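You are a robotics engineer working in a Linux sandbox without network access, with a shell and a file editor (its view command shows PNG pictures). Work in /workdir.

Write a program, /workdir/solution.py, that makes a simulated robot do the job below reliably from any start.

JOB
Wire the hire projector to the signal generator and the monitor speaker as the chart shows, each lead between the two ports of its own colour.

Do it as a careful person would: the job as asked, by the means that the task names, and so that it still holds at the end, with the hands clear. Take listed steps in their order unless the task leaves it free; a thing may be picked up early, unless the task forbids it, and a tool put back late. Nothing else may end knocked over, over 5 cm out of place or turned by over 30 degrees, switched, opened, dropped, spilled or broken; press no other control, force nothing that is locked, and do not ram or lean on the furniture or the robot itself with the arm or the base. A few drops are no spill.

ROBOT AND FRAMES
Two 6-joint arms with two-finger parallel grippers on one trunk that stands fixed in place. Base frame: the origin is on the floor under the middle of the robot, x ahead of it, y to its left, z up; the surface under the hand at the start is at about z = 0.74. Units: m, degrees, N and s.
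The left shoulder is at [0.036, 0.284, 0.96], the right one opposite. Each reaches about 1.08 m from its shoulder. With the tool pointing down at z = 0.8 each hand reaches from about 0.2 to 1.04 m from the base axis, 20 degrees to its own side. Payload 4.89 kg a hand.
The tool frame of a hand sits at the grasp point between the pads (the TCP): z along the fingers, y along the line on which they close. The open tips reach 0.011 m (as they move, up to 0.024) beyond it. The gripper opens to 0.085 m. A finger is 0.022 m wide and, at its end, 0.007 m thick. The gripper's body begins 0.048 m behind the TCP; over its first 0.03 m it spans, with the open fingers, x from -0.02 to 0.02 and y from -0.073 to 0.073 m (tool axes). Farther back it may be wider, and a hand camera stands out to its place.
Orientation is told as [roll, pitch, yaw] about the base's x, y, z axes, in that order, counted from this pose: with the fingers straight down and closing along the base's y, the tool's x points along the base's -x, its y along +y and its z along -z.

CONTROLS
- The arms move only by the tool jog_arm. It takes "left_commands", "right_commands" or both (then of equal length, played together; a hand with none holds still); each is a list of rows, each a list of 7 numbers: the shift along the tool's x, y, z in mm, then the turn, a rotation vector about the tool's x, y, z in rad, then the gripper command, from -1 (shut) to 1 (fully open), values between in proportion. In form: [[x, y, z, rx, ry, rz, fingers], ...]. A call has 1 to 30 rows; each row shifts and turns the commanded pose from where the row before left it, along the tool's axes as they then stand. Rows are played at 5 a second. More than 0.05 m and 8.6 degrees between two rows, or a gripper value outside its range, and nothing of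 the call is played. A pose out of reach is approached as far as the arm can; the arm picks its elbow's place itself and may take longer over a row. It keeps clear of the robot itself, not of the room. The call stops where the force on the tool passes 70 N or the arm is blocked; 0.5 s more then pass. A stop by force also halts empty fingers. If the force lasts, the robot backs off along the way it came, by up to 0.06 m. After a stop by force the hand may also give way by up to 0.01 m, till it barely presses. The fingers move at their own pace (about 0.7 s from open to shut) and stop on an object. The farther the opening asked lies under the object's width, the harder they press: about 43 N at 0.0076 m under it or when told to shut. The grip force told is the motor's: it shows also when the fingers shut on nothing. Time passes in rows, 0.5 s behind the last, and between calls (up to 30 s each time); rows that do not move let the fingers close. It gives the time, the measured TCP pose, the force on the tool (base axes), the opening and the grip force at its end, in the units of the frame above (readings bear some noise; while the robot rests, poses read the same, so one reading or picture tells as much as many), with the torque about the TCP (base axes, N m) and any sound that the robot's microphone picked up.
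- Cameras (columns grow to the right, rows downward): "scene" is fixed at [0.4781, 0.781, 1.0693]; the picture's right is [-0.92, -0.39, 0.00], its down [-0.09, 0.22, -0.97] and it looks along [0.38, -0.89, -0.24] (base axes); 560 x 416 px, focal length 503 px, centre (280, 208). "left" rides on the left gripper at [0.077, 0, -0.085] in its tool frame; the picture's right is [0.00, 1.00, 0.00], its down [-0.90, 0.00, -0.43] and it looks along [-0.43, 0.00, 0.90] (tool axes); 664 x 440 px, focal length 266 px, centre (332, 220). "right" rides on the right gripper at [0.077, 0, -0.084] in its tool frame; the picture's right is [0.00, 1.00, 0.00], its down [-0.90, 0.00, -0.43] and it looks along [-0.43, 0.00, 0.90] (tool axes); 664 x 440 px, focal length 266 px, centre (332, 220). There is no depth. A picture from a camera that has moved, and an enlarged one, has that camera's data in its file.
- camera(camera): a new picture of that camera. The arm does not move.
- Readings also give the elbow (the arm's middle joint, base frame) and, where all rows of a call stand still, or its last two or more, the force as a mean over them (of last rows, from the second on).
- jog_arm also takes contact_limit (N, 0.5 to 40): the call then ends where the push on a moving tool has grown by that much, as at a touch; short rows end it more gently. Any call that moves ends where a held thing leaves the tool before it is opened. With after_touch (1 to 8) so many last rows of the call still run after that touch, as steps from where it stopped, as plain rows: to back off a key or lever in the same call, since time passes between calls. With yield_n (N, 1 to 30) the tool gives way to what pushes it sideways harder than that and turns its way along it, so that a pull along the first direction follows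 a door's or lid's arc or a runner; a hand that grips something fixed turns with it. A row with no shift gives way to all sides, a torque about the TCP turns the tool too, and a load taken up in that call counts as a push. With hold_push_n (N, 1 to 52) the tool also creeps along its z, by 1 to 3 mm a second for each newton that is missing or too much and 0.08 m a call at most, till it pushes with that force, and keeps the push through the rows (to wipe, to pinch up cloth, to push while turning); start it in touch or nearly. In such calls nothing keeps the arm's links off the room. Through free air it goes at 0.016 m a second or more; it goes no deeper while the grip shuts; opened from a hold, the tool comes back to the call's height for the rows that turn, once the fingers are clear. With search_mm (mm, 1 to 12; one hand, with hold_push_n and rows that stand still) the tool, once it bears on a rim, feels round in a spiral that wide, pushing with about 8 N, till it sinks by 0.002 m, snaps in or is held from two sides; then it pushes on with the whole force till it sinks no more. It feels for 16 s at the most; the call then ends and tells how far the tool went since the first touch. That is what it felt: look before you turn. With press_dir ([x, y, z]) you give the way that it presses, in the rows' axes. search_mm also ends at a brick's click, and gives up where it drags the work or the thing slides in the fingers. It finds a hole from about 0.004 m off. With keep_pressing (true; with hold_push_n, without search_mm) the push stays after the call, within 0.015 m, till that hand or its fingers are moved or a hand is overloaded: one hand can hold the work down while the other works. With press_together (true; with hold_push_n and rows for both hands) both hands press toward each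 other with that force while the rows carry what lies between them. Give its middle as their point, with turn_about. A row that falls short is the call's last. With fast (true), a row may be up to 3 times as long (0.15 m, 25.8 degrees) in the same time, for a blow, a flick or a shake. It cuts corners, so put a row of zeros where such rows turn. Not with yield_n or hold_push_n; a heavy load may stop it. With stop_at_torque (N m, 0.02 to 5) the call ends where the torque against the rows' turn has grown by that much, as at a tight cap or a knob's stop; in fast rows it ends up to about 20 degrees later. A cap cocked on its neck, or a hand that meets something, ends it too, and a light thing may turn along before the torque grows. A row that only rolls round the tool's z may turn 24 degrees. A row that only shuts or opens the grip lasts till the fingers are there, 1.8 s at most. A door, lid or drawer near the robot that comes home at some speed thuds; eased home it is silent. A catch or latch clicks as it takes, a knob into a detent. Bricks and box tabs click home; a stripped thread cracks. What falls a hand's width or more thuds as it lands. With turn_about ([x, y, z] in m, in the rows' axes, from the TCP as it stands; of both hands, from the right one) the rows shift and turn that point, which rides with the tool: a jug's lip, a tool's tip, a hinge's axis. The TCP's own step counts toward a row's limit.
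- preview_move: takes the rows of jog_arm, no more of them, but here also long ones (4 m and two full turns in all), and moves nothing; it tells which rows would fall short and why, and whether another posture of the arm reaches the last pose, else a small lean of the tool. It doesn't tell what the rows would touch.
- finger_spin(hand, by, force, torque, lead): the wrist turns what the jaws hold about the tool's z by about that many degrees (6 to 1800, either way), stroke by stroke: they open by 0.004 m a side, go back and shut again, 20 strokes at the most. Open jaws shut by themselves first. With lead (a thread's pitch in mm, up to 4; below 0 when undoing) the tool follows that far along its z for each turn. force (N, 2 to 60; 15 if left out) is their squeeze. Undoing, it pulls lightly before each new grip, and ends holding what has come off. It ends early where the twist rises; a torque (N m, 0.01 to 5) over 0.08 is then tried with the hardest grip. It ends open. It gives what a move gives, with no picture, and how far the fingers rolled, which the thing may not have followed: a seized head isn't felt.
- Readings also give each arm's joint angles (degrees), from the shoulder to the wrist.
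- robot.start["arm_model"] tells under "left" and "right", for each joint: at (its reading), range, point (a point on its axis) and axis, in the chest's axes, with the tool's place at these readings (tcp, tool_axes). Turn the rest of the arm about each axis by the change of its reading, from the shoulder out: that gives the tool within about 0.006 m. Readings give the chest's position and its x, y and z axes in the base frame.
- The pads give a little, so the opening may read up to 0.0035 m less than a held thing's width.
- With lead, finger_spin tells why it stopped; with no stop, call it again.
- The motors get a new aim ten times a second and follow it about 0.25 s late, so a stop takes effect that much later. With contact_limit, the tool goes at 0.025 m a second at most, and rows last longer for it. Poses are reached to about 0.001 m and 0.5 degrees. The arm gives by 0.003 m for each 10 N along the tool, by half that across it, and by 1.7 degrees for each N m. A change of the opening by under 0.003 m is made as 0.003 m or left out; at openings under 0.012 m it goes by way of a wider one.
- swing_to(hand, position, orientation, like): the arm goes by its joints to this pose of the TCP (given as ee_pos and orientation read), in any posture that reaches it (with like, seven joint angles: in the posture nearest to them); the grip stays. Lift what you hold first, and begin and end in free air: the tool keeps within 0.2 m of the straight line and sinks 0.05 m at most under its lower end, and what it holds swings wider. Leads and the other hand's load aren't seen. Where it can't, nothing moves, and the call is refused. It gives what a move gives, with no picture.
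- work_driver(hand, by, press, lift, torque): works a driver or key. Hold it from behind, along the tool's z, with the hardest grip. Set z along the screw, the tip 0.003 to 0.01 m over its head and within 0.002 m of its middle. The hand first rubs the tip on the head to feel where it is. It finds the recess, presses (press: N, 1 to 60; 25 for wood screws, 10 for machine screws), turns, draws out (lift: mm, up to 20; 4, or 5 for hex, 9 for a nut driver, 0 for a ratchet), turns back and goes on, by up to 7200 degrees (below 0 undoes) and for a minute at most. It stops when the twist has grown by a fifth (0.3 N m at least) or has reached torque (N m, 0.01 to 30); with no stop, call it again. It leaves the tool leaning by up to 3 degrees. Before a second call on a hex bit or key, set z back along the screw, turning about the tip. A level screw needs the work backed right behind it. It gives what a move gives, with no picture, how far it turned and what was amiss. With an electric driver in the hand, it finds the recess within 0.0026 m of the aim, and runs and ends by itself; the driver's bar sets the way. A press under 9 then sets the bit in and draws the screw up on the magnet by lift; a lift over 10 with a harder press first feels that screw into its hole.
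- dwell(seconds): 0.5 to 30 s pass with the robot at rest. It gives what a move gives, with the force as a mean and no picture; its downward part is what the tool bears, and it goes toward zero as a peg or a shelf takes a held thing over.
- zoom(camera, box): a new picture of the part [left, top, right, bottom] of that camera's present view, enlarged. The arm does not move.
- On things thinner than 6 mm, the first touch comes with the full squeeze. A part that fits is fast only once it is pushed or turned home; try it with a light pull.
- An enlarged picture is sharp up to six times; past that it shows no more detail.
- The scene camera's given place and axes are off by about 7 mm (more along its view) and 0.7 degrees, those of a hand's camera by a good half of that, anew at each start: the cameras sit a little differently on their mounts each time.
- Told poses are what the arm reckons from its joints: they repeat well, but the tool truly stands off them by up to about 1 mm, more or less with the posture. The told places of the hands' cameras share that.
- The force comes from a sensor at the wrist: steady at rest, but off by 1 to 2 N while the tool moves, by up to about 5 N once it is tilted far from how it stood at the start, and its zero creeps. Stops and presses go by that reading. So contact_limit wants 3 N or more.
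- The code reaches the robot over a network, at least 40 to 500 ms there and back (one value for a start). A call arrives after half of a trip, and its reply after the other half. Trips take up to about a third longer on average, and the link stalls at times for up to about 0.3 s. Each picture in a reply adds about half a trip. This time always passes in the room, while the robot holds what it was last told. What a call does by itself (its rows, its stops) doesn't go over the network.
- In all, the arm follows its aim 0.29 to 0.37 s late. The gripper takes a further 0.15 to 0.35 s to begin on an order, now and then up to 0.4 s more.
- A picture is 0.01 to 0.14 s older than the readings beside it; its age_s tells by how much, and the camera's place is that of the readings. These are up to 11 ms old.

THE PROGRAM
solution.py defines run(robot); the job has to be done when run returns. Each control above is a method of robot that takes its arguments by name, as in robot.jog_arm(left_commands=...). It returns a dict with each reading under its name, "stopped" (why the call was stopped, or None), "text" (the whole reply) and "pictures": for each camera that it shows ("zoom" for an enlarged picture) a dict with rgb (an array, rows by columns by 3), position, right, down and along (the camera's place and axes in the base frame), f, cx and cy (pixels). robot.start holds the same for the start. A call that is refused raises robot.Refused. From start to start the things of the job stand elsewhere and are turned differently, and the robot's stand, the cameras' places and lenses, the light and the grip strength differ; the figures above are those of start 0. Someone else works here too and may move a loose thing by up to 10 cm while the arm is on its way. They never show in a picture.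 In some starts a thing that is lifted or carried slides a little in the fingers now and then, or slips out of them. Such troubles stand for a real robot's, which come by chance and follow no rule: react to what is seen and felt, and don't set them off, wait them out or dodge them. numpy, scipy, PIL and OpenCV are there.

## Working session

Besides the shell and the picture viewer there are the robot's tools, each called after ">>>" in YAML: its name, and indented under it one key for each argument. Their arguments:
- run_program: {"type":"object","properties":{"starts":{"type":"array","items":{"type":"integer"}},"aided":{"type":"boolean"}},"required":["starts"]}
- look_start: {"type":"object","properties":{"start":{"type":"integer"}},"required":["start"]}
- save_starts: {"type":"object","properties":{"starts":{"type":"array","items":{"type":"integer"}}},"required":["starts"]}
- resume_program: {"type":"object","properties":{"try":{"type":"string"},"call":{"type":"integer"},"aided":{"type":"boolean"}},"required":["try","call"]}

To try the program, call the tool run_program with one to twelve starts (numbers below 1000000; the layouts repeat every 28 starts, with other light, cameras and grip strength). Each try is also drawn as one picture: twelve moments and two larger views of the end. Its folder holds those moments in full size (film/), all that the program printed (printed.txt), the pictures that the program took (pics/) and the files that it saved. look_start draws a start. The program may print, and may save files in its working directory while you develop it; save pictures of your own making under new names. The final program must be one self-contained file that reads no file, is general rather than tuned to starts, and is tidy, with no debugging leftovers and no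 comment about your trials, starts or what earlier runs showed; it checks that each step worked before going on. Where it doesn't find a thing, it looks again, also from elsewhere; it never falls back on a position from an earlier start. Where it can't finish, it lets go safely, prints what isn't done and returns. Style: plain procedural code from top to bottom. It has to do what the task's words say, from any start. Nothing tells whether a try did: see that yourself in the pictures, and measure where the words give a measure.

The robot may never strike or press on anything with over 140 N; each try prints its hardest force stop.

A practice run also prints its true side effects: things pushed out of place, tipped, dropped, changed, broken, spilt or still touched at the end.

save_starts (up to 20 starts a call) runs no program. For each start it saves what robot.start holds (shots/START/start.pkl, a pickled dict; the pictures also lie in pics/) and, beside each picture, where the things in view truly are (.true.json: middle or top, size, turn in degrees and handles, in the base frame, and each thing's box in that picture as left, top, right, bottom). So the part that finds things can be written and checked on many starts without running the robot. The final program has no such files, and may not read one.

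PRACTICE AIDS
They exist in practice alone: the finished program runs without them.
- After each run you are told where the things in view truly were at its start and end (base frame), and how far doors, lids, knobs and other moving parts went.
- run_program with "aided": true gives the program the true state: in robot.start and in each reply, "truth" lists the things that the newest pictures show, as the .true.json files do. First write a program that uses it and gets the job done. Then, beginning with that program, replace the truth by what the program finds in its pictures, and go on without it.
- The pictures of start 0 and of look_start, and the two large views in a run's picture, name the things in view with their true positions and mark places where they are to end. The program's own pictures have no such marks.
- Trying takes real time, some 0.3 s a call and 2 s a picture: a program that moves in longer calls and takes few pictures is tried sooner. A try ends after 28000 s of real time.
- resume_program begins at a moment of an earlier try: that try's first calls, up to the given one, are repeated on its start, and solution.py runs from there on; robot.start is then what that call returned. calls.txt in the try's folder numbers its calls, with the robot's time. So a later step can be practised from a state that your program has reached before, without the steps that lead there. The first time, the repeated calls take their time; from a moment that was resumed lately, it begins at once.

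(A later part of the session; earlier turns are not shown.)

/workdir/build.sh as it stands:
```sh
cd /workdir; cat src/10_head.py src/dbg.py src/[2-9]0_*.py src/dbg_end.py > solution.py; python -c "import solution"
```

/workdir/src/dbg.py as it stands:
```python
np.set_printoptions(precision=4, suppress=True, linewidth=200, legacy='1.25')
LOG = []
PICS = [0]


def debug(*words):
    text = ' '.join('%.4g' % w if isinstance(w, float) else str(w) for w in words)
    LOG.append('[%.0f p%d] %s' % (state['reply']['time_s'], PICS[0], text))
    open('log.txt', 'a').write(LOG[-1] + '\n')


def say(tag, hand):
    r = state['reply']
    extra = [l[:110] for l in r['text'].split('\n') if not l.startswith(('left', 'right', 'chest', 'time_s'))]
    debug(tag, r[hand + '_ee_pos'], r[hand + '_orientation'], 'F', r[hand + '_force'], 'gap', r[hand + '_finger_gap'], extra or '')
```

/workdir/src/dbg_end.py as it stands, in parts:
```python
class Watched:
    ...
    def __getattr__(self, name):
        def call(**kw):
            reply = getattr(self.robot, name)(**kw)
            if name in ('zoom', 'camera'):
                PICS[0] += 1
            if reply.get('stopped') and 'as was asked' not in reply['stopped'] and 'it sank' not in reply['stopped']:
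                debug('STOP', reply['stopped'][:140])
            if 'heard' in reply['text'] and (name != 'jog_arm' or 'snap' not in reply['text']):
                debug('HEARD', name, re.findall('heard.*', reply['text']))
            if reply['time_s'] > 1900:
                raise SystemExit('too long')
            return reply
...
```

```bash
cd /workdir; ls -la runs/015_start0; cat lg.sh; tail -5 runs/015_start0/printed.txt; nproc
```

```text
total 1088
drwxr-xr-x  4 agent agent    4096 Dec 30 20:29 .
drwxr-xr-x 57 agent agent    4096 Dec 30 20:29 ..
-rw-r--r--  1 agent agent      60 Jan  1  1970 calls.txt
drwxr-xr-x  2 agent agent    4096 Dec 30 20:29 film
-rw-r--r--  1 agent agent 1042173 Jan  1  1970 film.png
drwxr-xr-x  2 agent agent    4096 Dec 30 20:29 pics
-rw-r--r--  1 agent agent     144 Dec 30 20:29 printed.txt
-rw-r--r--  1 agent agent   41004 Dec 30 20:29 solution.py
grep -v -e survey -e ' scan ' -e 'free?' -e hover -e touch -e ' shut' -e 'spot' $1/log.txt | sed 's/np.float64//g;s/np.float32//g;s/array//g;s/stopped in row [0-9]* ([a-z]* hand)://g;s/  */ /g' | python -c "
import sys,re
for l in sys.stdin:
    print(re.sub(r'-?\d+\.\d{2,}', lambda m: ('%.3f' if abs(float(m.group()))<1 and 'step' in l else '%.1f') % float(m.group()), l.rstrip())[:${2:-150}])"
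(array([0.6597, 0.4001, 0.8803]), array([[-0.9219, -0.3875,  0.0039],
       [-0.3875,  0.9219, -0.0003],
       [-0.0035, -0.0017, -1.    ]]))
2
```

>>> run_program:
  starts: [43,44,28,55]

```text
start 43: the program crashed; ended at 5 s after 3 calls; force stops 0; side effects: none; picture: runs/016_start43/film.png
truly, at the start (base frame, m): green lead middle [0.708, 0.097, 0.743]; green plug middle [0.828, 0.083, 0.746], turned -111.0 degrees; green plug middle [0.806, 0.027, 0.746], turned -111.0 degrees; blue lead middle [0.686, 0.315, 0.743]; blue plug middle [0.803, 0.341, 0.746], turned -92.0 degrees; blue plug middle [0.801, 0.281, 0.746], turned -92.0 degrees; red lead middle [0.686, -0.056, 0.743]; red plug middle [0.804, -0.077, 0.746], turned -115.0 degrees; red plug middle [0.779, -0.132, 0.746], turned -115.0 degrees; black lead middle [0.691, 0.194, 0.743]; black plug middle [0.809, 0.192, 0.746], turned -106.0 degrees; black plug middle [0.792, 0.135, 0.746], turned -106.0 degrees; white lead middle [0.628, -0.226, 0.743]; white plug middle [0.739, -0.181, 0.746], turned -82.0 degrees; white plug middle [0.747, -0.24, 0.746], turned -82.0 degrees; orange lead middle [0.637, -0.426, 0.743]
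truly, at the end (base frame, m): green lead middle [0.708, 0.097, 0.743]; green plug middle [0.828, 0.083, 0.746], turned -111.0 degrees; green plug middle [0.806, 0.027, 0.746], turned -111.0 degrees; blue lead middle [0.686, 0.315, 0.743]; blue plug middle [0.803, 0.341, 0.746], turned -92.0 degrees; blue plug middle [0.801, 0.281, 0.746], turned -92.0 degrees; red lead middle [0.686, -0.056, 0.743]; red plug middle [0.804, -0.077, 0.746], turned -115.0 degrees; red plug middle [0.779, -0.132, 0.746], turned -115.0 degrees; black lead middle [0.691, 0.194, 0.743]; black plug middle [0.809, 0.192, 0.746], turned -106.0 degrees; black plug middle [0.792, 0.135, 0.746], turned -106.0 degrees; white lead middle [0.628, -0.226, 0.743]; white plug middle [0.739, -0.181, 0.746], turned -82.0 degrees; white plug middle [0.747, -0.24, 0.746], turned -82.0 degrees; orange lead middle [0.637, -0.426, 0.743]
Traceback (most recent call last):
  File "solution.py", line 1124, in run
    _run(Watched(robot))
    ~~~~^^^^^^^^^^^^^^^^
  File "solution.py", line 1091, in run
    survey(robot, hand)
    ~~~~~~^^^^^^^^^^^^^
  File "solution.py", line 397, in survey
    sightings = locate_panels(robot, hand)
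  File "solution.py", line 380, in locate_panels
    view = look(robot, hand)
  File "solution.py", line 225, in look
    return corrected(robot.camera(camera=hand)['pictures'][hand], state[hand]['error'])
                     ~~~~~~~~~~~~^^^^^^^^^^^^^
  File "solution.py", line 1116, in call
    if reply['time_s'] > 1900:
       ~~~~~^^^^^^^^^^
KeyError: 'time_s'

start 44: the program crashed; ended at 5 s after 3 calls; force stops 0; side effects: none; picture: runs/016_start44/film.png
truly, at the start (base frame, m): green lead middle [0.711, 0.112, 0.743]; green plug middle [0.829, 0.135, 0.746], turned -93.0 degrees; green plug middle [0.826, 0.075, 0.746], turned -93.0 degrees; blue lead middle [0.62, 0.322, 0.742]; blue plug middle [0.722, 0.385, 0.746], turned -73.0 degrees; blue plug middle [0.74, 0.328, 0.746], turned -73.0 degrees; red lead middle [0.662, 0.021, 0.743]; red plug middle [0.782, 0.028, 0.746], turned -101.0 degrees; red plug middle [0.77, -0.031, 0.746], turned -101.0 degrees; black lead middle [0.7, 0.256, 0.743]; black plug middle [0.812, 0.291, 0.746], turned -87.0 degrees; black plug middle [0.815, 0.231, 0.746], turned -87.0 degrees; white lead middle [0.711, -0.164, 0.743]; white plug middle [0.83, -0.148, 0.746], turned -97.0 degrees; white plug middle [0.822, -0.208, 0.746], turned -97.0 degrees; orange lead middle [0.683, -0.338, 0.743]
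truly, at the end (base frame, m): green lead middle [0.711, 0.112, 0.743]; green plug middle [0.829, 0.135, 0.746], turned -93.0 degrees; green plug middle [0.826, 0.075, 0.746], turned -93.0 degrees; blue lead middle [0.62, 0.322, 0.742]; blue plug middle [0.722, 0.385, 0.746], turned -73.0 degrees; blue plug middle [0.74, 0.328, 0.746], turned -73.0 degrees; red lead middle [0.662, 0.021, 0.743]; red plug middle [0.782, 0.028, 0.746], turned -101.0 degrees; red plug middle [0.77, -0.031, 0.746], turned -101.0 degrees; black lead middle [0.7, 0.256, 0.743]; black plug middle [0.812, 0.291, 0.746], turned -87.0 degrees; black plug middle [0.815, 0.231, 0.746], turned -87.0 degrees; white lead middle [0.711, -0.164, 0.743]; white plug middle [0.83, -0.148, 0.746], turned -97.0 degrees; white plug middle [0.822, -0.208, 0.746], turned -97.0 degrees; orange lead middle [0.683, -0.338, 0.743]
Traceback (most recent call last):
  File "solution.py", line 1124, in run
    _run(Watched(robot))
    ~~~~^^^^^^^^^^^^^^^^
  File "solution.py", line 1091, in run
    survey(robot, hand)
    ~~~~~~^^^^^^^^^^^^^
  File "solution.py", line 397, in survey
    sightings = locate_panels(robot, hand)
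  File "solution.py", line 380, in locate_panels
    view = look(robot, hand)
  File "solution.py", line 225, in look
    return corrected(robot.camera(camera=hand)['pictures'][hand], state[hand]['error'])
                     ~~~~~~~~~~~~^^^^^^^^^^^^^
  File "solution.py", line 1116, in call
    if reply['time_s'] > 1900:
       ~~~~~^^^^^^^^^^
KeyError: 'time_s'

start 28: the program crashed; ended at 5 s after 3 calls; force stops 0; side effects: none; picture: runs/016_start28/film.png
truly, at the start (base frame, m): green lead middle [0.698, 0.072, 0.743]; green plug middle [0.817, 0.09, 0.746], turned -96.0 degrees; green plug middle [0.811, 0.031, 0.746], turned -96.0 degrees; blue lead middle [0.624, 0.27, 0.743]; blue plug middle [0.742, 0.289, 0.746], turned -95.0 degrees; blue plug middle [0.737, 0.229, 0.746], turned -95.0 degrees; red lead middle [0.694, -0.135, 0.743]; red plug middle [0.814, -0.113, 0.746], turned -93.0 degrees; red plug middle [0.807, -0.171, 0.746], turned -92.0 degrees; black lead middle [0.688, 0.2, 0.743]; black plug middle [0.81, 0.199, 0.746], turned -117.0 degrees; black plug middle [0.783, 0.146, 0.746], turned -117.0 degrees; white lead middle [0.702, -0.226, 0.743]; white plug middle [0.819, -0.223, 0.746], turned -101.0 degrees; white plug middle [0.813, -0.272, 0.746], turned -105.0 degrees; orange lead middle [0.696, -0.452, 0.743]
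truly, at the end (base frame, m): green lead middle [0.698, 0.072, 0.743]; green plug middle [0.817, 0.09, 0.746], turned -96.0 degrees; green plug middle [0.811, 0.031, 0.746], turned -96.0 degrees; blue lead middle [0.624, 0.27, 0.743]; blue plug middle [0.742, 0.289, 0.746], turned -95.0 degrees; blue plug middle [0.737, 0.229, 0.746], turned -95.0 degrees; red lead middle [0.694, -0.135, 0.743]; red plug middle [0.814, -0.113, 0.746], turned -93.0 degrees; red plug middle [0.807, -0.171, 0.746], turned -92.0 degrees; black lead middle [0.688, 0.2, 0.743]; black plug middle [0.81, 0.199, 0.746], turned -117.0 degrees; black plug middle [0.783, 0.146, 0.746], turned -117.0 degrees; white lead middle [0.702, -0.226, 0.743]; white plug middle [0.819, -0.223, 0.746], turned -101.0 degrees; white plug middle [0.813, -0.272, 0.746], turned -105.0 degrees; orange lead middle [0.696, -0.452, 0.743]
Traceback (most recent call last):
  File "solution.py", line 1124, in run
    _run(Watched(robot))
    ~~~~^^^^^^^^^^^^^^^^
  File "solution.py", line 1091, in run
    survey(robot, hand)
    ~~~~~~^^^^^^^^^^^^^
  File "solution.py", line 397, in survey
    sightings = locate_panels(robot, hand)
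  File "solution.py", line 380, in locate_panels
    view = look(robot, hand)
  File "solution.py", line 225, in look
    return corrected(robot.camera(camera=hand)['pictures'][hand], state[hand]['error'])
                     ~~~~~~~~~~~~^^^^^^^^^^^^^
  File "solution.py", line 1116, in call
    if reply['time_s'] > 1900:
       ~~~~~^^^^^^^^^^
KeyError: 'time_s'

start 55: the program crashed; ended at 6 s after 3 calls; force stops 0; side effects: none; picture: runs/016_start55/film.png
truly, at the start (base frame, m): green lead middle [0.68, 0.111, 0.743]; green plug middle [0.798, 0.135, 0.746], turned -93.0 degrees; green plug middle [0.795, 0.075, 0.746], turned -93.0 degrees; blue lead middle [0.701, 0.302, 0.743]; blue plug middle [0.779, 0.393, 0.746], turned -55.0 degrees; blue plug middle [0.814, 0.344, 0.746], turned -55.0 degrees; red lead middle [0.691, -0.059, 0.743]; red plug middle [0.788, 0.012, 0.746], turned -68.0 degrees; red plug middle [0.81, -0.044, 0.746], turned -68.0 degrees; black lead middle [0.665, 0.207, 0.743]; black plug middle [0.779, 0.239, 0.746], turned -88.0 degrees; black plug middle [0.779, 0.179, 0.746], turned -90.0 degrees; white lead middle [0.67, -0.197, 0.743]; white plug middle [0.778, -0.144, 0.746], turned -78.0 degrees; white plug middle [0.79, -0.202, 0.746], turned -78.0 degrees; orange lead middle [0.643, -0.312, 0.743]
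truly, at the end (base frame, m): green lead middle [0.68, 0.111, 0.743]; green plug middle [0.798, 0.135, 0.746], turned -93.0 degrees; green plug middle [0.795, 0.075, 0.746], turned -93.0 degrees; blue lead middle [0.701, 0.302, 0.743]; blue plug middle [0.779, 0.393, 0.746], turned -55.0 degrees; blue plug middle [0.814, 0.344, 0.746], turned -55.0 degrees; red lead middle [0.691, -0.059, 0.743]; red plug middle [0.788, 0.012, 0.746], turned -68.0 degrees; red plug middle [0.81, -0.044, 0.746], turned -68.0 degrees; black lead middle [0.665, 0.207, 0.743]; black plug middle [0.779, 0.239, 0.746], turned -88.0 degrees; black plug middle [0.779, 0.179, 0.746], turned -90.0 degrees; white lead middle [0.67, -0.197, 0.743]; white plug middle [0.778, -0.144, 0.746], turned -78.0 degrees; white plug middle [0.79, -0.202, 0.746], turned -78.0 degrees; orange lead middle [0.643, -0.312, 0.743]
Traceback (most recent call last):
  File "solution.py", line 1124, in run
    _run(Watched(robot))
    ~~~~^^^^^^^^^^^^^^^^
  File "solution.py", line 1091, in run
    survey(robot, hand)
    ~~~~~~^^^^^^^^^^^^^
  File "solution.py", line 397, in survey
    sightings = locate_panels(robot, hand)
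  File "solution.py", line 380, in locate_panels
    view = look(robot, hand)
  File "solution.py", line 225, in look
    return corrected(robot.camera(camera=hand)['pictures'][hand], state[hand]['error'])
                     ~~~~~~~~~~~~^^^^^^^^^^^^^
  File "solution.py", line 1116, in call
    if reply['time_s'] > 1900:
       ~~~~~^^^^^^^^^^
KeyError: 'time_s'
```

```bash
cd /workdir; tail -15 runs/015_start0/solution.py; sed -i "s/if reply\['time_s'\] > 1900/if reply.get('time_s', 0) > 1900/; s/if 'heard' in reply\['text'\]/if 'heard' in reply.get('text', '')/" src/dbg_end.py; sh build.sh; tail -22 solution.py
```

```text
    state['panels'][device][:2] += 0.7 * np.clip(depth, 0, 0.013) * inward[:2]
    snapped = snapped or push_from_behind(robot, hold, inward, idle)
    state['seated'].add((device, colour))
    let_go(robot, hand)
    if not snapped:
        raise Trouble('the %s plug was not heard to snap into the %s' % (colour, device))


def run(robot):
    prepare(robot)
    move(robot, 'left', np.array([0.66, 0.40, 0.88]), tool_axes(np.radians(23), 0))
    set_opening(robot, 'left', 0.012)
    print(pose('left'))
    robot.camera(camera='scene')
    robot.zoom(camera='scene', box=[140, 60, 420, 400])

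class Watched:
    def __init__(self, robot):
        self.robot, self.start, self.Refused = robot, robot.start, robot.Refused
    def __getattr__(self, name):
        def call(**kw):
            reply = getattr(self.robot, name)(**kw)
            if name in ('zoom', 'camera'):
                PICS[0] += 1
            if reply.get('stopped') and 'as was asked' not in reply['stopped'] and 'it sank' not in reply['stopped']:
                debug('STOP', reply['stopped'][:140])
            if 'heard' in reply.get('text', '') and (name != 'jog_arm' or 'snap' not in reply['text']):
                debug('HEARD', name, re.findall('heard.*', reply['text']))
            if reply.get('time_s', 0) > 1900:
                raise SystemExit('too long')
            return reply
        return call


_run = run
def run(robot):
    _run(Watched(robot))
```

>>> run_program:
  starts: [43,44,28,55]

```text
start 43: the program ran to its end; ended at 1024 s after 582 calls; force stops 0; side effects: none; picture: runs/017_start43/film.png
truly, at the start (base frame, m): green lead middle [0.708, 0.097, 0.743]; green plug middle [0.828, 0.083, 0.746], turned -111.0 degrees; green plug middle [0.806, 0.027, 0.746], turned -111.0 degrees; blue lead middle [0.686, 0.315, 0.743]; blue plug middle [0.803, 0.341, 0.746], turned -92.0 degrees; blue plug middle [0.801, 0.281, 0.746], turned -92.0 degrees; red lead middle [0.686, -0.056, 0.743]; red plug middle [0.804, -0.077, 0.746], turned -115.0 degrees; red plug middle [0.779, -0.132, 0.746], turned -115.0 degrees; black lead middle [0.691, 0.194, 0.743]; black plug middle [0.809, 0.192, 0.746], turned -106.0 degrees; black plug middle [0.792, 0.135, 0.746], turned -106.0 degrees; white lead middle [0.628, -0.226, 0.743]; white plug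 middle [0.739, -0.181, 0.746], turned -82.0 degrees; white plug middle [0.747, -0.24, 0.746], turned -82.0 degrees; orange lead middle [0.637, -0.426, 0.743]
truly, at the end (base frame, m): green lead middle [0.769, 0.176, 0.76]; green plug middle [0.868, 0.294, 0.782], turned -89.0 degrees; green plug middle [0.863, 0.054, 0.781], turned -91.0 degrees; blue lead middle [0.771, 0.143, 0.764]; blue plug middle [0.868, 0.262, 0.782], turned -89.0 degrees; blue plug middle [0.869, 0.022, 0.782], turned -91.0 degrees; red lead middle [0.77, 0.11, 0.765]; red plug middle [0.869, 0.23, 0.782], turned -89.0 degrees; red plug middle [0.869, -0.01, 0.782], turned -91.0 degrees; black lead middle [0.772, 0.071, 0.762]; black plug middle [0.866, 0.19, 0.782], turned -89.0 degrees; black plug middle [0.866, -0.05, 0.782], turned -91.0 degrees; white lead middle [0.781, 0.013, 0.769]; white plug middle [0.869, 0.147, 0.782], turned -90.0 degrees; white plug middle [0.869, -0.126, 0.782], turned -91.0 degrees; orange lead middle [0.754, -0.232, 0.763]
Looking again, because the green plug was not heard to snap into the projector
Looking again, because the white plug is no longer where it was seen
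Looking again, because the white plug is no longer where it was seen
Not done: green lead to the projector

start 44: the program ran to its end; ended at 615 s after 446 calls; force stops 0; side effects: none; picture: runs/017_start44/film.png
truly, at the start (base frame, m): green lead middle [0.711, 0.112, 0.743]; green plug middle [0.829, 0.135, 0.746], turned -93.0 degrees; green plug middle [0.826, 0.075, 0.746], turned -93.0 degrees; blue lead middle [0.62, 0.322, 0.742]; blue plug middle [0.722, 0.385, 0.746], turned -73.0 degrees; blue plug middle [0.74, 0.328, 0.746], turned -73.0 degrees; red lead middle [0.662, 0.021, 0.743]; red plug middle [0.782, 0.028, 0.746], turned -101.0 degrees; red plug middle [0.77, -0.031, 0.746], turned -101.0 degrees; black lead middle [0.7, 0.256, 0.743]; black plug middle [0.812, 0.291, 0.746], turned -87.0 degrees; black plug middle [0.815, 0.231, 0.746], turned -87.0 degrees; white lead middle [0.711, -0.164, 0.743]; white plug middle [0.83, -0.148, 0.746], turned -97.0 degrees; white plug middle [0.822, -0.208, 0.746], turned -97.0 degrees; orange lead middle [0.683, -0.338, 0.743]
truly, at the end (base frame, m): green lead middle [0.768, 0.272, 0.762]; green plug middle [0.859, 0.391, 0.782], turned -89.0 degrees; green plug middle [0.868, 0.154, 0.782], turned -90.0 degrees; blue lead middle [0.766, 0.239, 0.763]; blue plug middle [0.859, 0.359, 0.782], turned -89.0 degrees; blue plug middle [0.868, 0.122, 0.782], turned -90.0 degrees; red lead middle [0.765, 0.207, 0.764]; red plug middle [0.86, 0.327, 0.782], turned -89.0 degrees; red plug middle [0.868, 0.09, 0.782], turned -91.0 degrees; black lead middle [0.766, 0.167, 0.762]; black plug middle [0.857, 0.287, 0.782], turned -89.0 degrees; black plug middle [0.865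, 0.05, 0.782], turned -91.0 degrees; white lead middle [0.774, 0.107, 0.767]; white plug middle [0.86, 0.244, 0.782], turned -89.0 degrees; white plug middle [0.868, -0.026, 0.782], turned -91.0 degrees; orange lead middle [0.754, -0.133, 0.762]
All six leads are plugged in at both ends.

start 28: the program ran to its end; ended at 699 s after 441 calls; force stops 0; side effects: none; picture: runs/017_start28/film.png
truly, at the start (base frame, m): green lead middle [0.698, 0.072, 0.743]; green plug middle [0.817, 0.09, 0.746], turned -96.0 degrees; green plug middle [0.811, 0.031, 0.746], turned -96.0 degrees; blue lead middle [0.624, 0.27, 0.743]; blue plug middle [0.742, 0.289, 0.746], turned -95.0 degrees; blue plug middle [0.737, 0.229, 0.746], turned -95.0 degrees; red lead middle [0.694, -0.135, 0.743]; red plug middle [0.814, -0.113, 0.746], turned -93.0 degrees; red plug middle [0.807, -0.171, 0.746], turned -92.0 degrees; black lead middle [0.688, 0.2, 0.743]; black plug middle [0.81, 0.199, 0.746], turned -117.0 degrees; black plug middle [0.783, 0.146, 0.746], turned -117.0 degrees; white lead middle [0.702, -0.226, 0.743]; white plug middle [0.819, -0.223, 0.746], turned -101.0 degrees; white plug middle [0.813, -0.272, 0.746], turned -105.0 degrees; orange lead middle [0.696, -0.452, 0.743]
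truly, at the end (base frame, m): green lead middle [0.773, 0.173, 0.761]; green plug middle [0.868, 0.294, 0.782], turned -90.0 degrees; green plug middle [0.869, 0.054, 0.782], turned -91.0 degrees; blue lead middle [0.771, 0.143, 0.764]; blue plug middle [0.868, 0.262, 0.782], turned -89.0 degrees; blue plug middle [0.869, 0.022, 0.782], turned -91.0 degrees; red lead middle [0.77, 0.11, 0.764]; red plug middle [0.868, 0.23, 0.782], turned -90.0 degrees; red plug middle [0.869, -0.01, 0.782], turned -91.0 degrees; black lead middle [0.772, 0.064, 0.762]; black plug middle [0.866, 0.19, 0.782], turned -89.0 degrees; black plug middle [0.866, -0.05, 0.782], turned -91.0 degrees; white lead middle [0.778, 0.011, 0.768]; white plug middle [0.868, 0.147, 0.782], turned -90.0 degrees; white plug middle [0.868, -0.126, 0.782], turned -91.0 degrees; orange lead middle [0.758, -0.24, 0.763]
All six leads are plugged in at both ends.

start 55: the program ran to its end; ended at 818 s after 494 calls; force stops 0; side effects: none; picture: runs/017_start55/film.png
truly, at the start (base frame, m): green lead middle [0.68, 0.111, 0.743]; green plug middle [0.798, 0.135, 0.746], turned -93.0 degrees; green plug middle [0.795, 0.075, 0.746], turned -93.0 degrees; blue lead middle [0.701, 0.302, 0.743]; blue plug middle [0.779, 0.393, 0.746], turned -55.0 degrees; blue plug middle [0.814, 0.344, 0.746], turned -55.0 degrees; red lead middle [0.691, -0.059, 0.743]; red plug middle [0.788, 0.012, 0.746], turned -68.0 degrees; red plug middle [0.81, -0.044, 0.746], turned -68.0 degrees; black lead middle [0.665, 0.207, 0.743]; black plug middle [0.779, 0.239, 0.746], turned -88.0 degrees; black plug middle [0.779, 0.179, 0.746], turned -90.0 degrees; white lead middle [0.67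, -0.197, 0.743]; white plug middle [0.778, -0.144, 0.746], turned -78.0 degrees; white plug middle [0.79, -0.202, 0.746], turned -78.0 degrees; orange lead middle [0.643, -0.312, 0.743]
truly, at the end (base frame, m): green lead middle [0.769, 0.271, 0.761]; green plug middle [0.863, 0.394, 0.782], turned -88.0 degrees; green plug middle [0.868, 0.153, 0.782], turned -90.0 degrees; blue lead middle [0.77, 0.24, 0.764]; blue plug middle [0.864, 0.362, 0.782], turned -88.0 degrees; blue plug middle [0.868, 0.121, 0.782], turned -90.0 degrees; red lead middle [0.769, 0.208, 0.765]; red plug middle [0.865, 0.33, 0.782], turned -88.0 degrees; red plug middle [0.868, 0.089, 0.782], turned -90.0 degrees; black lead middle [0.77, 0.168, 0.762]; black plug middle [0.864, 0.29, 0.782], turned -87.0 degrees; black plug middle [0.866, 0.049, 0.782], turned -90.0 degrees; white lead middle [0.778, 0.11, 0.768]; white plug middle [0.868, 0.247, 0.782], turned -88.0 degrees; white plug middle [0.869, -0.027, 0.782], turned -90.0 degrees; orange lead middle [0.753, -0.134, 0.762]
All six leads are plugged in at both ends.
```

```bash
cd /workdir; sh lg.sh runs/017_start43 230 | cut -c1-230 | head -130
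```

```text
[73 p21] step green black (([ 0.804, 0.029, -0.370]), 'projector', True) ('left', 0.012, 0.008, False)
[87 p23] hole [3.5 1.8 0. ] aim [0. 0. 0.]
[92 p23] met [-9.5 -0.2 -0.3 ] [ 1. -0.4 -0.7]
[94 p23] probe True [-1. 0.1 0. ]
[109 p23] push 0.0:3,-1,-2 1.1:6,-1,1 4.1:5,0,1 4.3:8,1,0 5.5:12,1,0 6.5:15,1,1 7.9:17,0,2 9.0:20,1,2 10.6:21,0,3 13.2:20,1,4 14.1:22,0,4 15.1:26,0,4 [-25.5 0.2 3.6]
[110 p23] STOP the held thing left the tool; the commanded pose is now the measured one
[112 p23] STOP the held thing left the tool; the commanded pose is now the measured one
[114 p23] probe True [-0.2 2. -0.1]
[115 p23] home green projector left set() [4.5 0.6 9.4 ] [ 0.1 -15.1 0. ]
[123 p23] behind [-15.1 -0.3 -2. ] 8.1
[127 p23] TROUBLE the green plug was not heard to snap into the projector
[130 p24] follow generator 1.0 [1.6 0. 0. ] 0
[138 p25] follow projector 1.0 [-6. -1.6 0. ] 0
[142 p26] inspect projector green 0.9 [3 3 4 5 5 6 8 9 9 9 9 9 9 9 9 9 9 5 0 0 0 0 0 0 0 0 0 0 0 0 0]
[145 p27] follow speaker 1.0 [1.4 0. 0. ] 0
[169 p32] step green black (([ 0.828, 0.086, -0.417]), 'generator', False) ('left', 0.012, 0.008, False)
[204 p36] step red black (([ 0.801, -0.077, -0.429]), 'generator', False) ('right', 0.012, 0.008, False)
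[237 p40] step black None (([ 0.810, 0.193, -0.287]), 'generator', True) ('left', 0.021, 0.008, False)
[252 p42] hole [1.1 0.0 0. ] aim [0.0 0.3 0.8 ]
[257 p42] met [-6.9 -0.2 -1.1 ] [ 0.1 -0.5 -0.3]
[259 p42] probe True [-1.1 0.6 0.1]
[268 p42] push 0.0:4,1,-2 1.3:7,1,-2 1.8:12,-1,0 3.4:15,1,1 4.2:17,-1,0 7.9:10,0,-0* [-16.3 -0.4 -0.5]
[269 p42] home black generator left {'snap'} [ 0.2 -0.7 -1.1 ] [ -0.1 -15. 0.3]
[274 p43] step black None (([ 0.794, 0.136, -0.344]), 'projector', True) ('left', 0.021, 0.008, False)
[290 p45] hole [3.4 1.7 0. ] aim [ 0.0 -0.1 0.2 ]
[295 p45] met [-7.7 0.1 -0.6 ] [ 1.1 -1. -0.6]
[297 p45] probe True [-1.5 2.7 0.7]
[305 p45] push 0.0:3,1,-0 0.6:7,1,1 1.9:10,2,1 2.9:12,1,2 5.2:9,-1,-0 6.9:12,2,-1* [-17.8 1. -0.1]
[307 p45] home black projector left {'snap'} [-0.5 -0.4 -0.6 ] [ -0.3 -14.7 -0.2]
[315 p47] step blue None (([ 0.800, 0.282, -0.035]), 'projector', False) ('left', 0.012, 0.008, False)
[342 p51] step blue None (([ 0.801, 0.341, -0.027]), 'generator', True) ('left', 0.012, 0.008, False)
[356 p53] hole [-0.5 -0.2 0. ] aim [ 0.0 -0.2 -0.1]
[362 p53] met [-7.2 -0.1 -0.3] [ 2.8 -0.6 -0.7]
[364 p53] probe True [-0.6 0.5 0. ]
[374 p53] push 0.0:0,-1,-0 1.4:4,1,0 3.0:6,-1,-0 4.0:8,0,-0 5.1:11,1,1 7.2:10,1,-0 9.2:12,1,0* [-16.9 1.2 1.4]
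[375 p53] home blue generator left {'snap'} [ 1.5 -0.3 0.1] [ 0. -14.8 -0.1]
[380 p54] step blue None (([ 0.750, 0.192, -0.601]), 'projector', True) ('left', 0.012, 0.008, False)
[396 p56] hole [-0.5 0.2 0. ] aim [ 0.0 -0.4 -0.0]
[401 p56] met [-9.1 -0.0 -0.7] [ 1.7 -0.7 0.2]
[403 p56] probe True [-1.1 0.3 0.3]
[414 p56] push 0.0:3,-1,1 1.1:7,1,2 2.9:6,-1,-0 4.5:9,1,0 5.2:14,2,0 6.1:17,2,1 6.6:20,0,1 10.0:15,0,1* [-18.3 0.3 1. ]
[415 p56] home blue projector left {'snap'} [ 0.6 -0.1 -0.3] [ -0.1 -14.6 -0.1]
[421 p57] step green None (([0.685, 0.160, 1.1]), 'generator', True) ('left', 0.012, 0.008, False)
[437 p59] hole [-1.4 0.2 0. ] aim [-0. -0.5 -0.2]
[443 p59] met [-7.9 -0.3 -0.3] [ 0.9 -0.2 -0.4]
[445 p59] probe True [-0.7 0.5 -0.1]
[456 p59] push 0.0:3,-1,0 1.2:6,1,0 3.5:4,-0,-1 4.6:7,0,1 5.2:11,0,2 6.1:15,0,1 8.9:12,0,-1 10.8:14,-0,1* [-19.2 0.3 1.7]
[457 p59] home green generator left {'snap'} [ 2.3 -0.5 -0.2] [ 0.2 -14.6 0.1]
[464 p60] step red None (([ 0.675, -0.065, -0.050]), 'generator', False) ('left', 0.012, 0.008, False)
[498 p64] step red None (([ 0.715, -0.100, -0.341]), 'projector', True) ('right', 0.012, 0.008, False)
[512 p66] hole [-3.9 -2.0 0. ] aim [0. 0. 0.]
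[518 p66] met [-6.3 0.8 -0.6 ] [ 3.7 1.9 -1.7]
[520 p66] probe True [-0.1 0.2 0.5]
[532 p66] push 0.0:-3,0,-1 0.1:2,-1,2 1.4:4,-1,1 2.5:6,-1,1 3.4:10,-2,1 4.5:12,-0,1 6.1:14,-1,0 8.3:13,0,-1* [-16.2 -1.5 0.8]
[533 p66] home red projector right {'snap'} [ 3.0 0.7 -0.3 ] [ 0.2 -14.7 0. ]
[544 p67] step red None (([0.683, 0.114, 1.2]), 'generator', True) ('left', 0.012, 0.008, False)
[560 p69] hole [-1.3 -0.1 0. ] aim [-0. -0.7 -0.3]
[566 p69] met [-6.9 0.1 -0.2] [ 4.5 -0.3 -1. ]
[568 p69] probe True [-0.3 0.4 0. ]
[579 p69] push 0.0:-3,0,-1 0.1:3,0,1 1.6:5,1,1 2.6:8,-0,1 3.5:12,1,0 4.5:16,1,2 6.5:16,0,2 8.5:16,-1,1* [-19.8 0.8 0.2]
[580 p69] home red generator left {'snap'} [1.7 0.3 0.2] [ -0.2 -14.9 -0.3]
[590 p70] step white None (([ 0.735, -0.182, 0.136]), 'generator', False) ('right', 0.012, 0.008, False)
[619 p74] step white None (([ 0.744, -0.238, -0.237]), 'projector', True) ('right', 0.012, 0.008, False)
[634 p76] hole [-2.4 -0.0 0. ] aim [ 0.0 0.3 -0.1 ]
[640 p76] met [-7.3 0.7 -0.3 ] [1.3 0.5 0. ]
[642 p76] probe True [-0.1 0.5 0. ]
[653 p76] push 0.0:-0,-1,0 0.2:6,0,1 1.7:5,0,0 3.4:8,-0,0 4.3:10,-1,1 5.0:13,-1,1 7.2:14,0,1 9.0:14,0,-0* [-19.2 -1. 0.8]
[654 p76] home white projector right {'snap'} [ 2.7 0.4 -0.6 ] [ 0.2 -15. -0.1]
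[666 p77] step white None (([ 0.683, -0.026, 1.2]), 'generator', True) ('left', 0.012, 0.008, False)
[672 p78] TROUBLE the white plug is no longer where it was seen
[679 p79] follow generator 1.0 [-2.3 0. 0. ] 0
[682 p80] inspect generator green 1.0 [3 3 2 2 3 4 5 5 6 8 9 9 9 9 9 9 9 9 0 0 0 0 0 0 0 0 0 0 0 0 0]
[682 p80] inspect generator blue 1.0 [3 3 3 3 3 4 5 6 6 8 9 9 9 9 9 9 9 9 0 0 0 0 0 0 0 0 0 0 0 0 0]
[682 p80] inspect generator red 1.0 [3 3 3 3 3 4 5 5 6 8 9 9 9 9 9 9 9 9 0 0 0 0 0 0 0 0 0 0 0 0 0]
[682 p80] inspect generator black 1.0 [1 1 1 1 1 2 3 3 3 5 9 9 9 9 9 9 9 9 0 0 0 0 0 0 0 0 0 0 0 0 0]
[689 p81] follow projector 1.0 [-1.6 0. 0. ] 0
[692 p82] inspect projector green 0.9 [3 3 4 4 5 6 7 9 9 9 9 9 9 9 9 9 9 4 0 0 0 0 0 0 0 0 0 0 0 0 0]
[692 p82] inspect projector blue 0.9 [3 3 3 3 3 4 4 5 6 7 9 9 9 9 9 9 9 4 0 0 0 0 0 0 0 0 0 0 0 0 0]
[692 p82] inspect projector red 0.9 [3 3 3 3 3 3 4 5 6 7 9 9 9 9 9 9 9 5 0 0 0 0 0 0 0 0 0 0 0 0 0]
[692 p82] inspect projector black 0.9 [1 1 1 1 1 2 3 4 4 4 9 9 9 9 9 9 9 6 0 0 0 0 0 0 0 0 0 0 0 0 0]
[692 p82] inspect projector white 0.9 [3 3 3 3 3 4 5 6 6 8 9 9 9 9 9 9 9 7 0 0 0 0 0 0 0 0 0 0 0 0 0]
[696 p83] follow speaker 1.0 [0. 0. 0.] 0
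[739 p91] step white None (([ 0.683, -0.026, 1.2]), 'generator', True) ('left', 0.012, 0.008, False)
[744 p92] TROUBLE the white plug is no longer where it was seen
[751 p93] follow generator 1.0 [0. 0. 0.] 0
[754 p94] inspect generator green 1 [3 3 3 2 2 4 5 5 6 8 9 9 9 9 9 9 9 9 0 0 0 0 0 0 0 0 0 0 0 0 0]
[754 p94] inspect generator blue 1 [3 3 3 3 3 4 5 5 6 8 9 9 9 9 9 9 9 9 0 0 0 0 0 0 0 0 0 0 0 0 0]
[754 p94] inspect generator red 1 [3 3 3 3 3 4 5 5 6 8 9 9 9 9 9 9 9 9 0 0 0 0 0 0 0 0 0 0 0 0 0]
[754 p94] inspect generator black 1 [1 1 1 1 1 2 3 3 4 4 9 9 9 9 9 9 9 9 0 0 0 0 0 0 0 0 0 0 0 0 0]
[761 p95] follow projector 1.0 [0. 0. 0.] 0
[764 p96] inspect projector green 0.9 [2 3 4 5 5 6 8 9 9 9 9 9 9 9 9 9 9 5 0 0 0 0 0 0 0 0 0 0 0 0 0]
[764 p96] inspect projector blue 0.9 [3 3 3 3 3 4 5 5 6 7 9 9 9 9 9 9 9 5 0 0 0 0 0 0 0 0 0 0 0 0 0]
[764 p96] inspect projector red 0.9 [3 3 3 3 3 4 5 5 6 7 9 9 9 9 9 9 9 6 0 0 0 0 0 0 0 0 0 0 0 0 0]
[764 p96] inspect projector black 0.9 [1 1 1 1 1 2 3 3 4 5 9 9 9 9 9 9 9 6 0 0 0 0 0 0 0 0 0 0 0 0 0]
[764 p96] inspect projector white 0.8 [3 3 3 3 3 4 5 6 6 9 9 9 9 9 9 9 9 2 0 0 0 0 0 0 0 0 0 0 0 0 0]
[768 p97] follow speaker 1.0 [0. 0. 0.] 0
[810 p105] step white None (([ 0.683, -0.026, 1.2]), 'generator', True) ('left', 0.004, 0.050, False)
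[841 p108] step white None (([ 0.670, -0.000, 0.787]), 'generator', True) ('left', 0.012, 0.008, False)
[856 p110] hole [ 1.1 -0.2 0. ] aim [-0. -0.5 -0.2 ]
[862 p110] met [-7.7 -0.1 -0.4 ] [ 3.5 -0.7 -0.3]
[864 p110] probe True [-0.6 0.3 0.2]
[876 p110] push 0.0:0,-1,0 0.9:6,1,1 2.6:6,-0,0 4.0:8,1,0 4.9:12,-1,1 5.7:15,1,1 6.6:20,1,2 9.1:16,-1,0 10.8:18,0,1* [-22.5 -0.8 1.2]
[878 p110] home white generator left {'snap'} [ 2.8 -0.6 -0.4 ] [ 0.1 -14.8 0. ]
[888 p111] step orange None (([ 0.730, -0.355 , 0.398]), 'projector', False) ('right', 0.012, 0.008, False)
[917 p115] step orange None (([ 0.749, -0.403, -0.321]), 'speaker', True) ('right', 0.012, 0.011, False)
[932 p117] hole [-1.7 -0.2 0. ] aim [ 0.0 0.5 -0.4 ]
[938 p117] met [-6.5 0.1 0.1 ] [ 0.5 0.2 -0.1]
[940 p117] probe True [-0.7 0.7 0.1]
[950 p117] push 0.0:3,1,1 2.4:3,1,1 3.8:5,-1,1 4.7:7,0,1 5.5:10,-0,0 8.3:8,-1,1 10.2:9,-0,0* [-15.4 -1. 1.6]
[952 p117] home orange speaker right {'snap'} [3.0 0.3 0.0 ] [ 0.3 -23.6 -0.1]
[957 p118] step orange None (([ 0.679, -0.201, 1.1]), 'projector', True) ('right', 0.012, 0.008, False)
[973 p120] hole [-0.5 -0.3 0. ] aim [ 0.0 0.7 -0.4]
[979 p120] met [-7.4 0.3 0.1] [ 0.5 0.5 -0.8]
[980 p120] probe True [-0.4 0.4 0. ]
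[990 p120] push 0.0:0,-0,-1 0.7:5,0,1 3.8:5,0,-1 4.6:8,-0,1 5.2:10,-0,3 6.1:14,-1,2 9.0:10,0,-0* [-13.4 -1. -0.7]
[992 p120] home orange projector right {'snap'} [2.5 0.5 0.0] [ 0.1 -14.9 0. ]
[1001 p121] follow generator 1.0 [-3. -0.7 0. ] 0.7
[1004 p122] inspect generator green 1.0 [2 2 3 3 3 4 4 5 6 7 9 9 9 9 9 9 9 9 0 0 0 0 0 0 0 0 0 0 0 0 0]
[1004 p122] inspect generator blue 1.0 [3 3 3 3 3 4 5 6 6 8 9 9 9 9 9 9 9 9 0 0 0 0 0 0 0 0 0 0 0 0 0]
[1004 p122] inspect generator red 1 [3 3 3 3 3 4 5 5 6 9 9 9 9 9 9 9 9 9 0 0 0 0 0 0 0 0 0 0 0 0 0]
[1004 p122] inspect generator black 1 [1 1 1 1 1 2 3 4 4 7 9 9 9 9 9 9 9 9 5 0 0 0 0 0 0 0 0 0 0 0 0]
[1004 p122] inspect generator white 1.0 [3 3 3 3 4 5 6 6 8 9 9 9 9 9 9 9 9 9 0 0 0 0 0 0 0 0 0 0 0 0 0]
[1012 p123] follow projector 1.0 [-1.6 0.7 0. ] 0
[1014 p124] inspect projector green 0.9 [2 3 4 4 5 6 7 9 9 9 9 9 9 9 9 9 9 4 0 0 0 0 0 0 0 0 0 0 0 0 0]
[1014 p124] inspect projector blue 0.9 [3 3 3 3 3 3 4 5 6 7 9 9 9 9 9 9 9 4 0 0 0 0 0 0 0 0 0 0 0 0 0]
[1014 p124] inspect projector red 0.9 [3 3 3 3 3 3 4 5 5 7 9 9 9 9 9 9 9 5 0 0 0 0 0 0 0 0 0 0 0 0 0]
[1014 p124] inspect projector black 0.9 [1 1 2 1 1 2 3 4 4 4 8 9 9 9 9 9 9 6 0 0 0 0 0 0 0 0 0 0 0 0 0]
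[1014 p124] inspect projector white 0.9 [3 3 3 3 3 4 5 6 6 8 9 9 9 9 9 9 9 7 0 0 0 0 0 0 0 0 0 0 0 0 0]
[1014 p124] inspect projector orange 0.9 [3 3 3 3 3 4 5 5 6 8 9 9 9 9 9 9 9 8 0 0 0 0 0 0 0 0 0 0 0 0 0]
[1018 p125] follow speaker 1.0 [0. 0. 0.] 0
```

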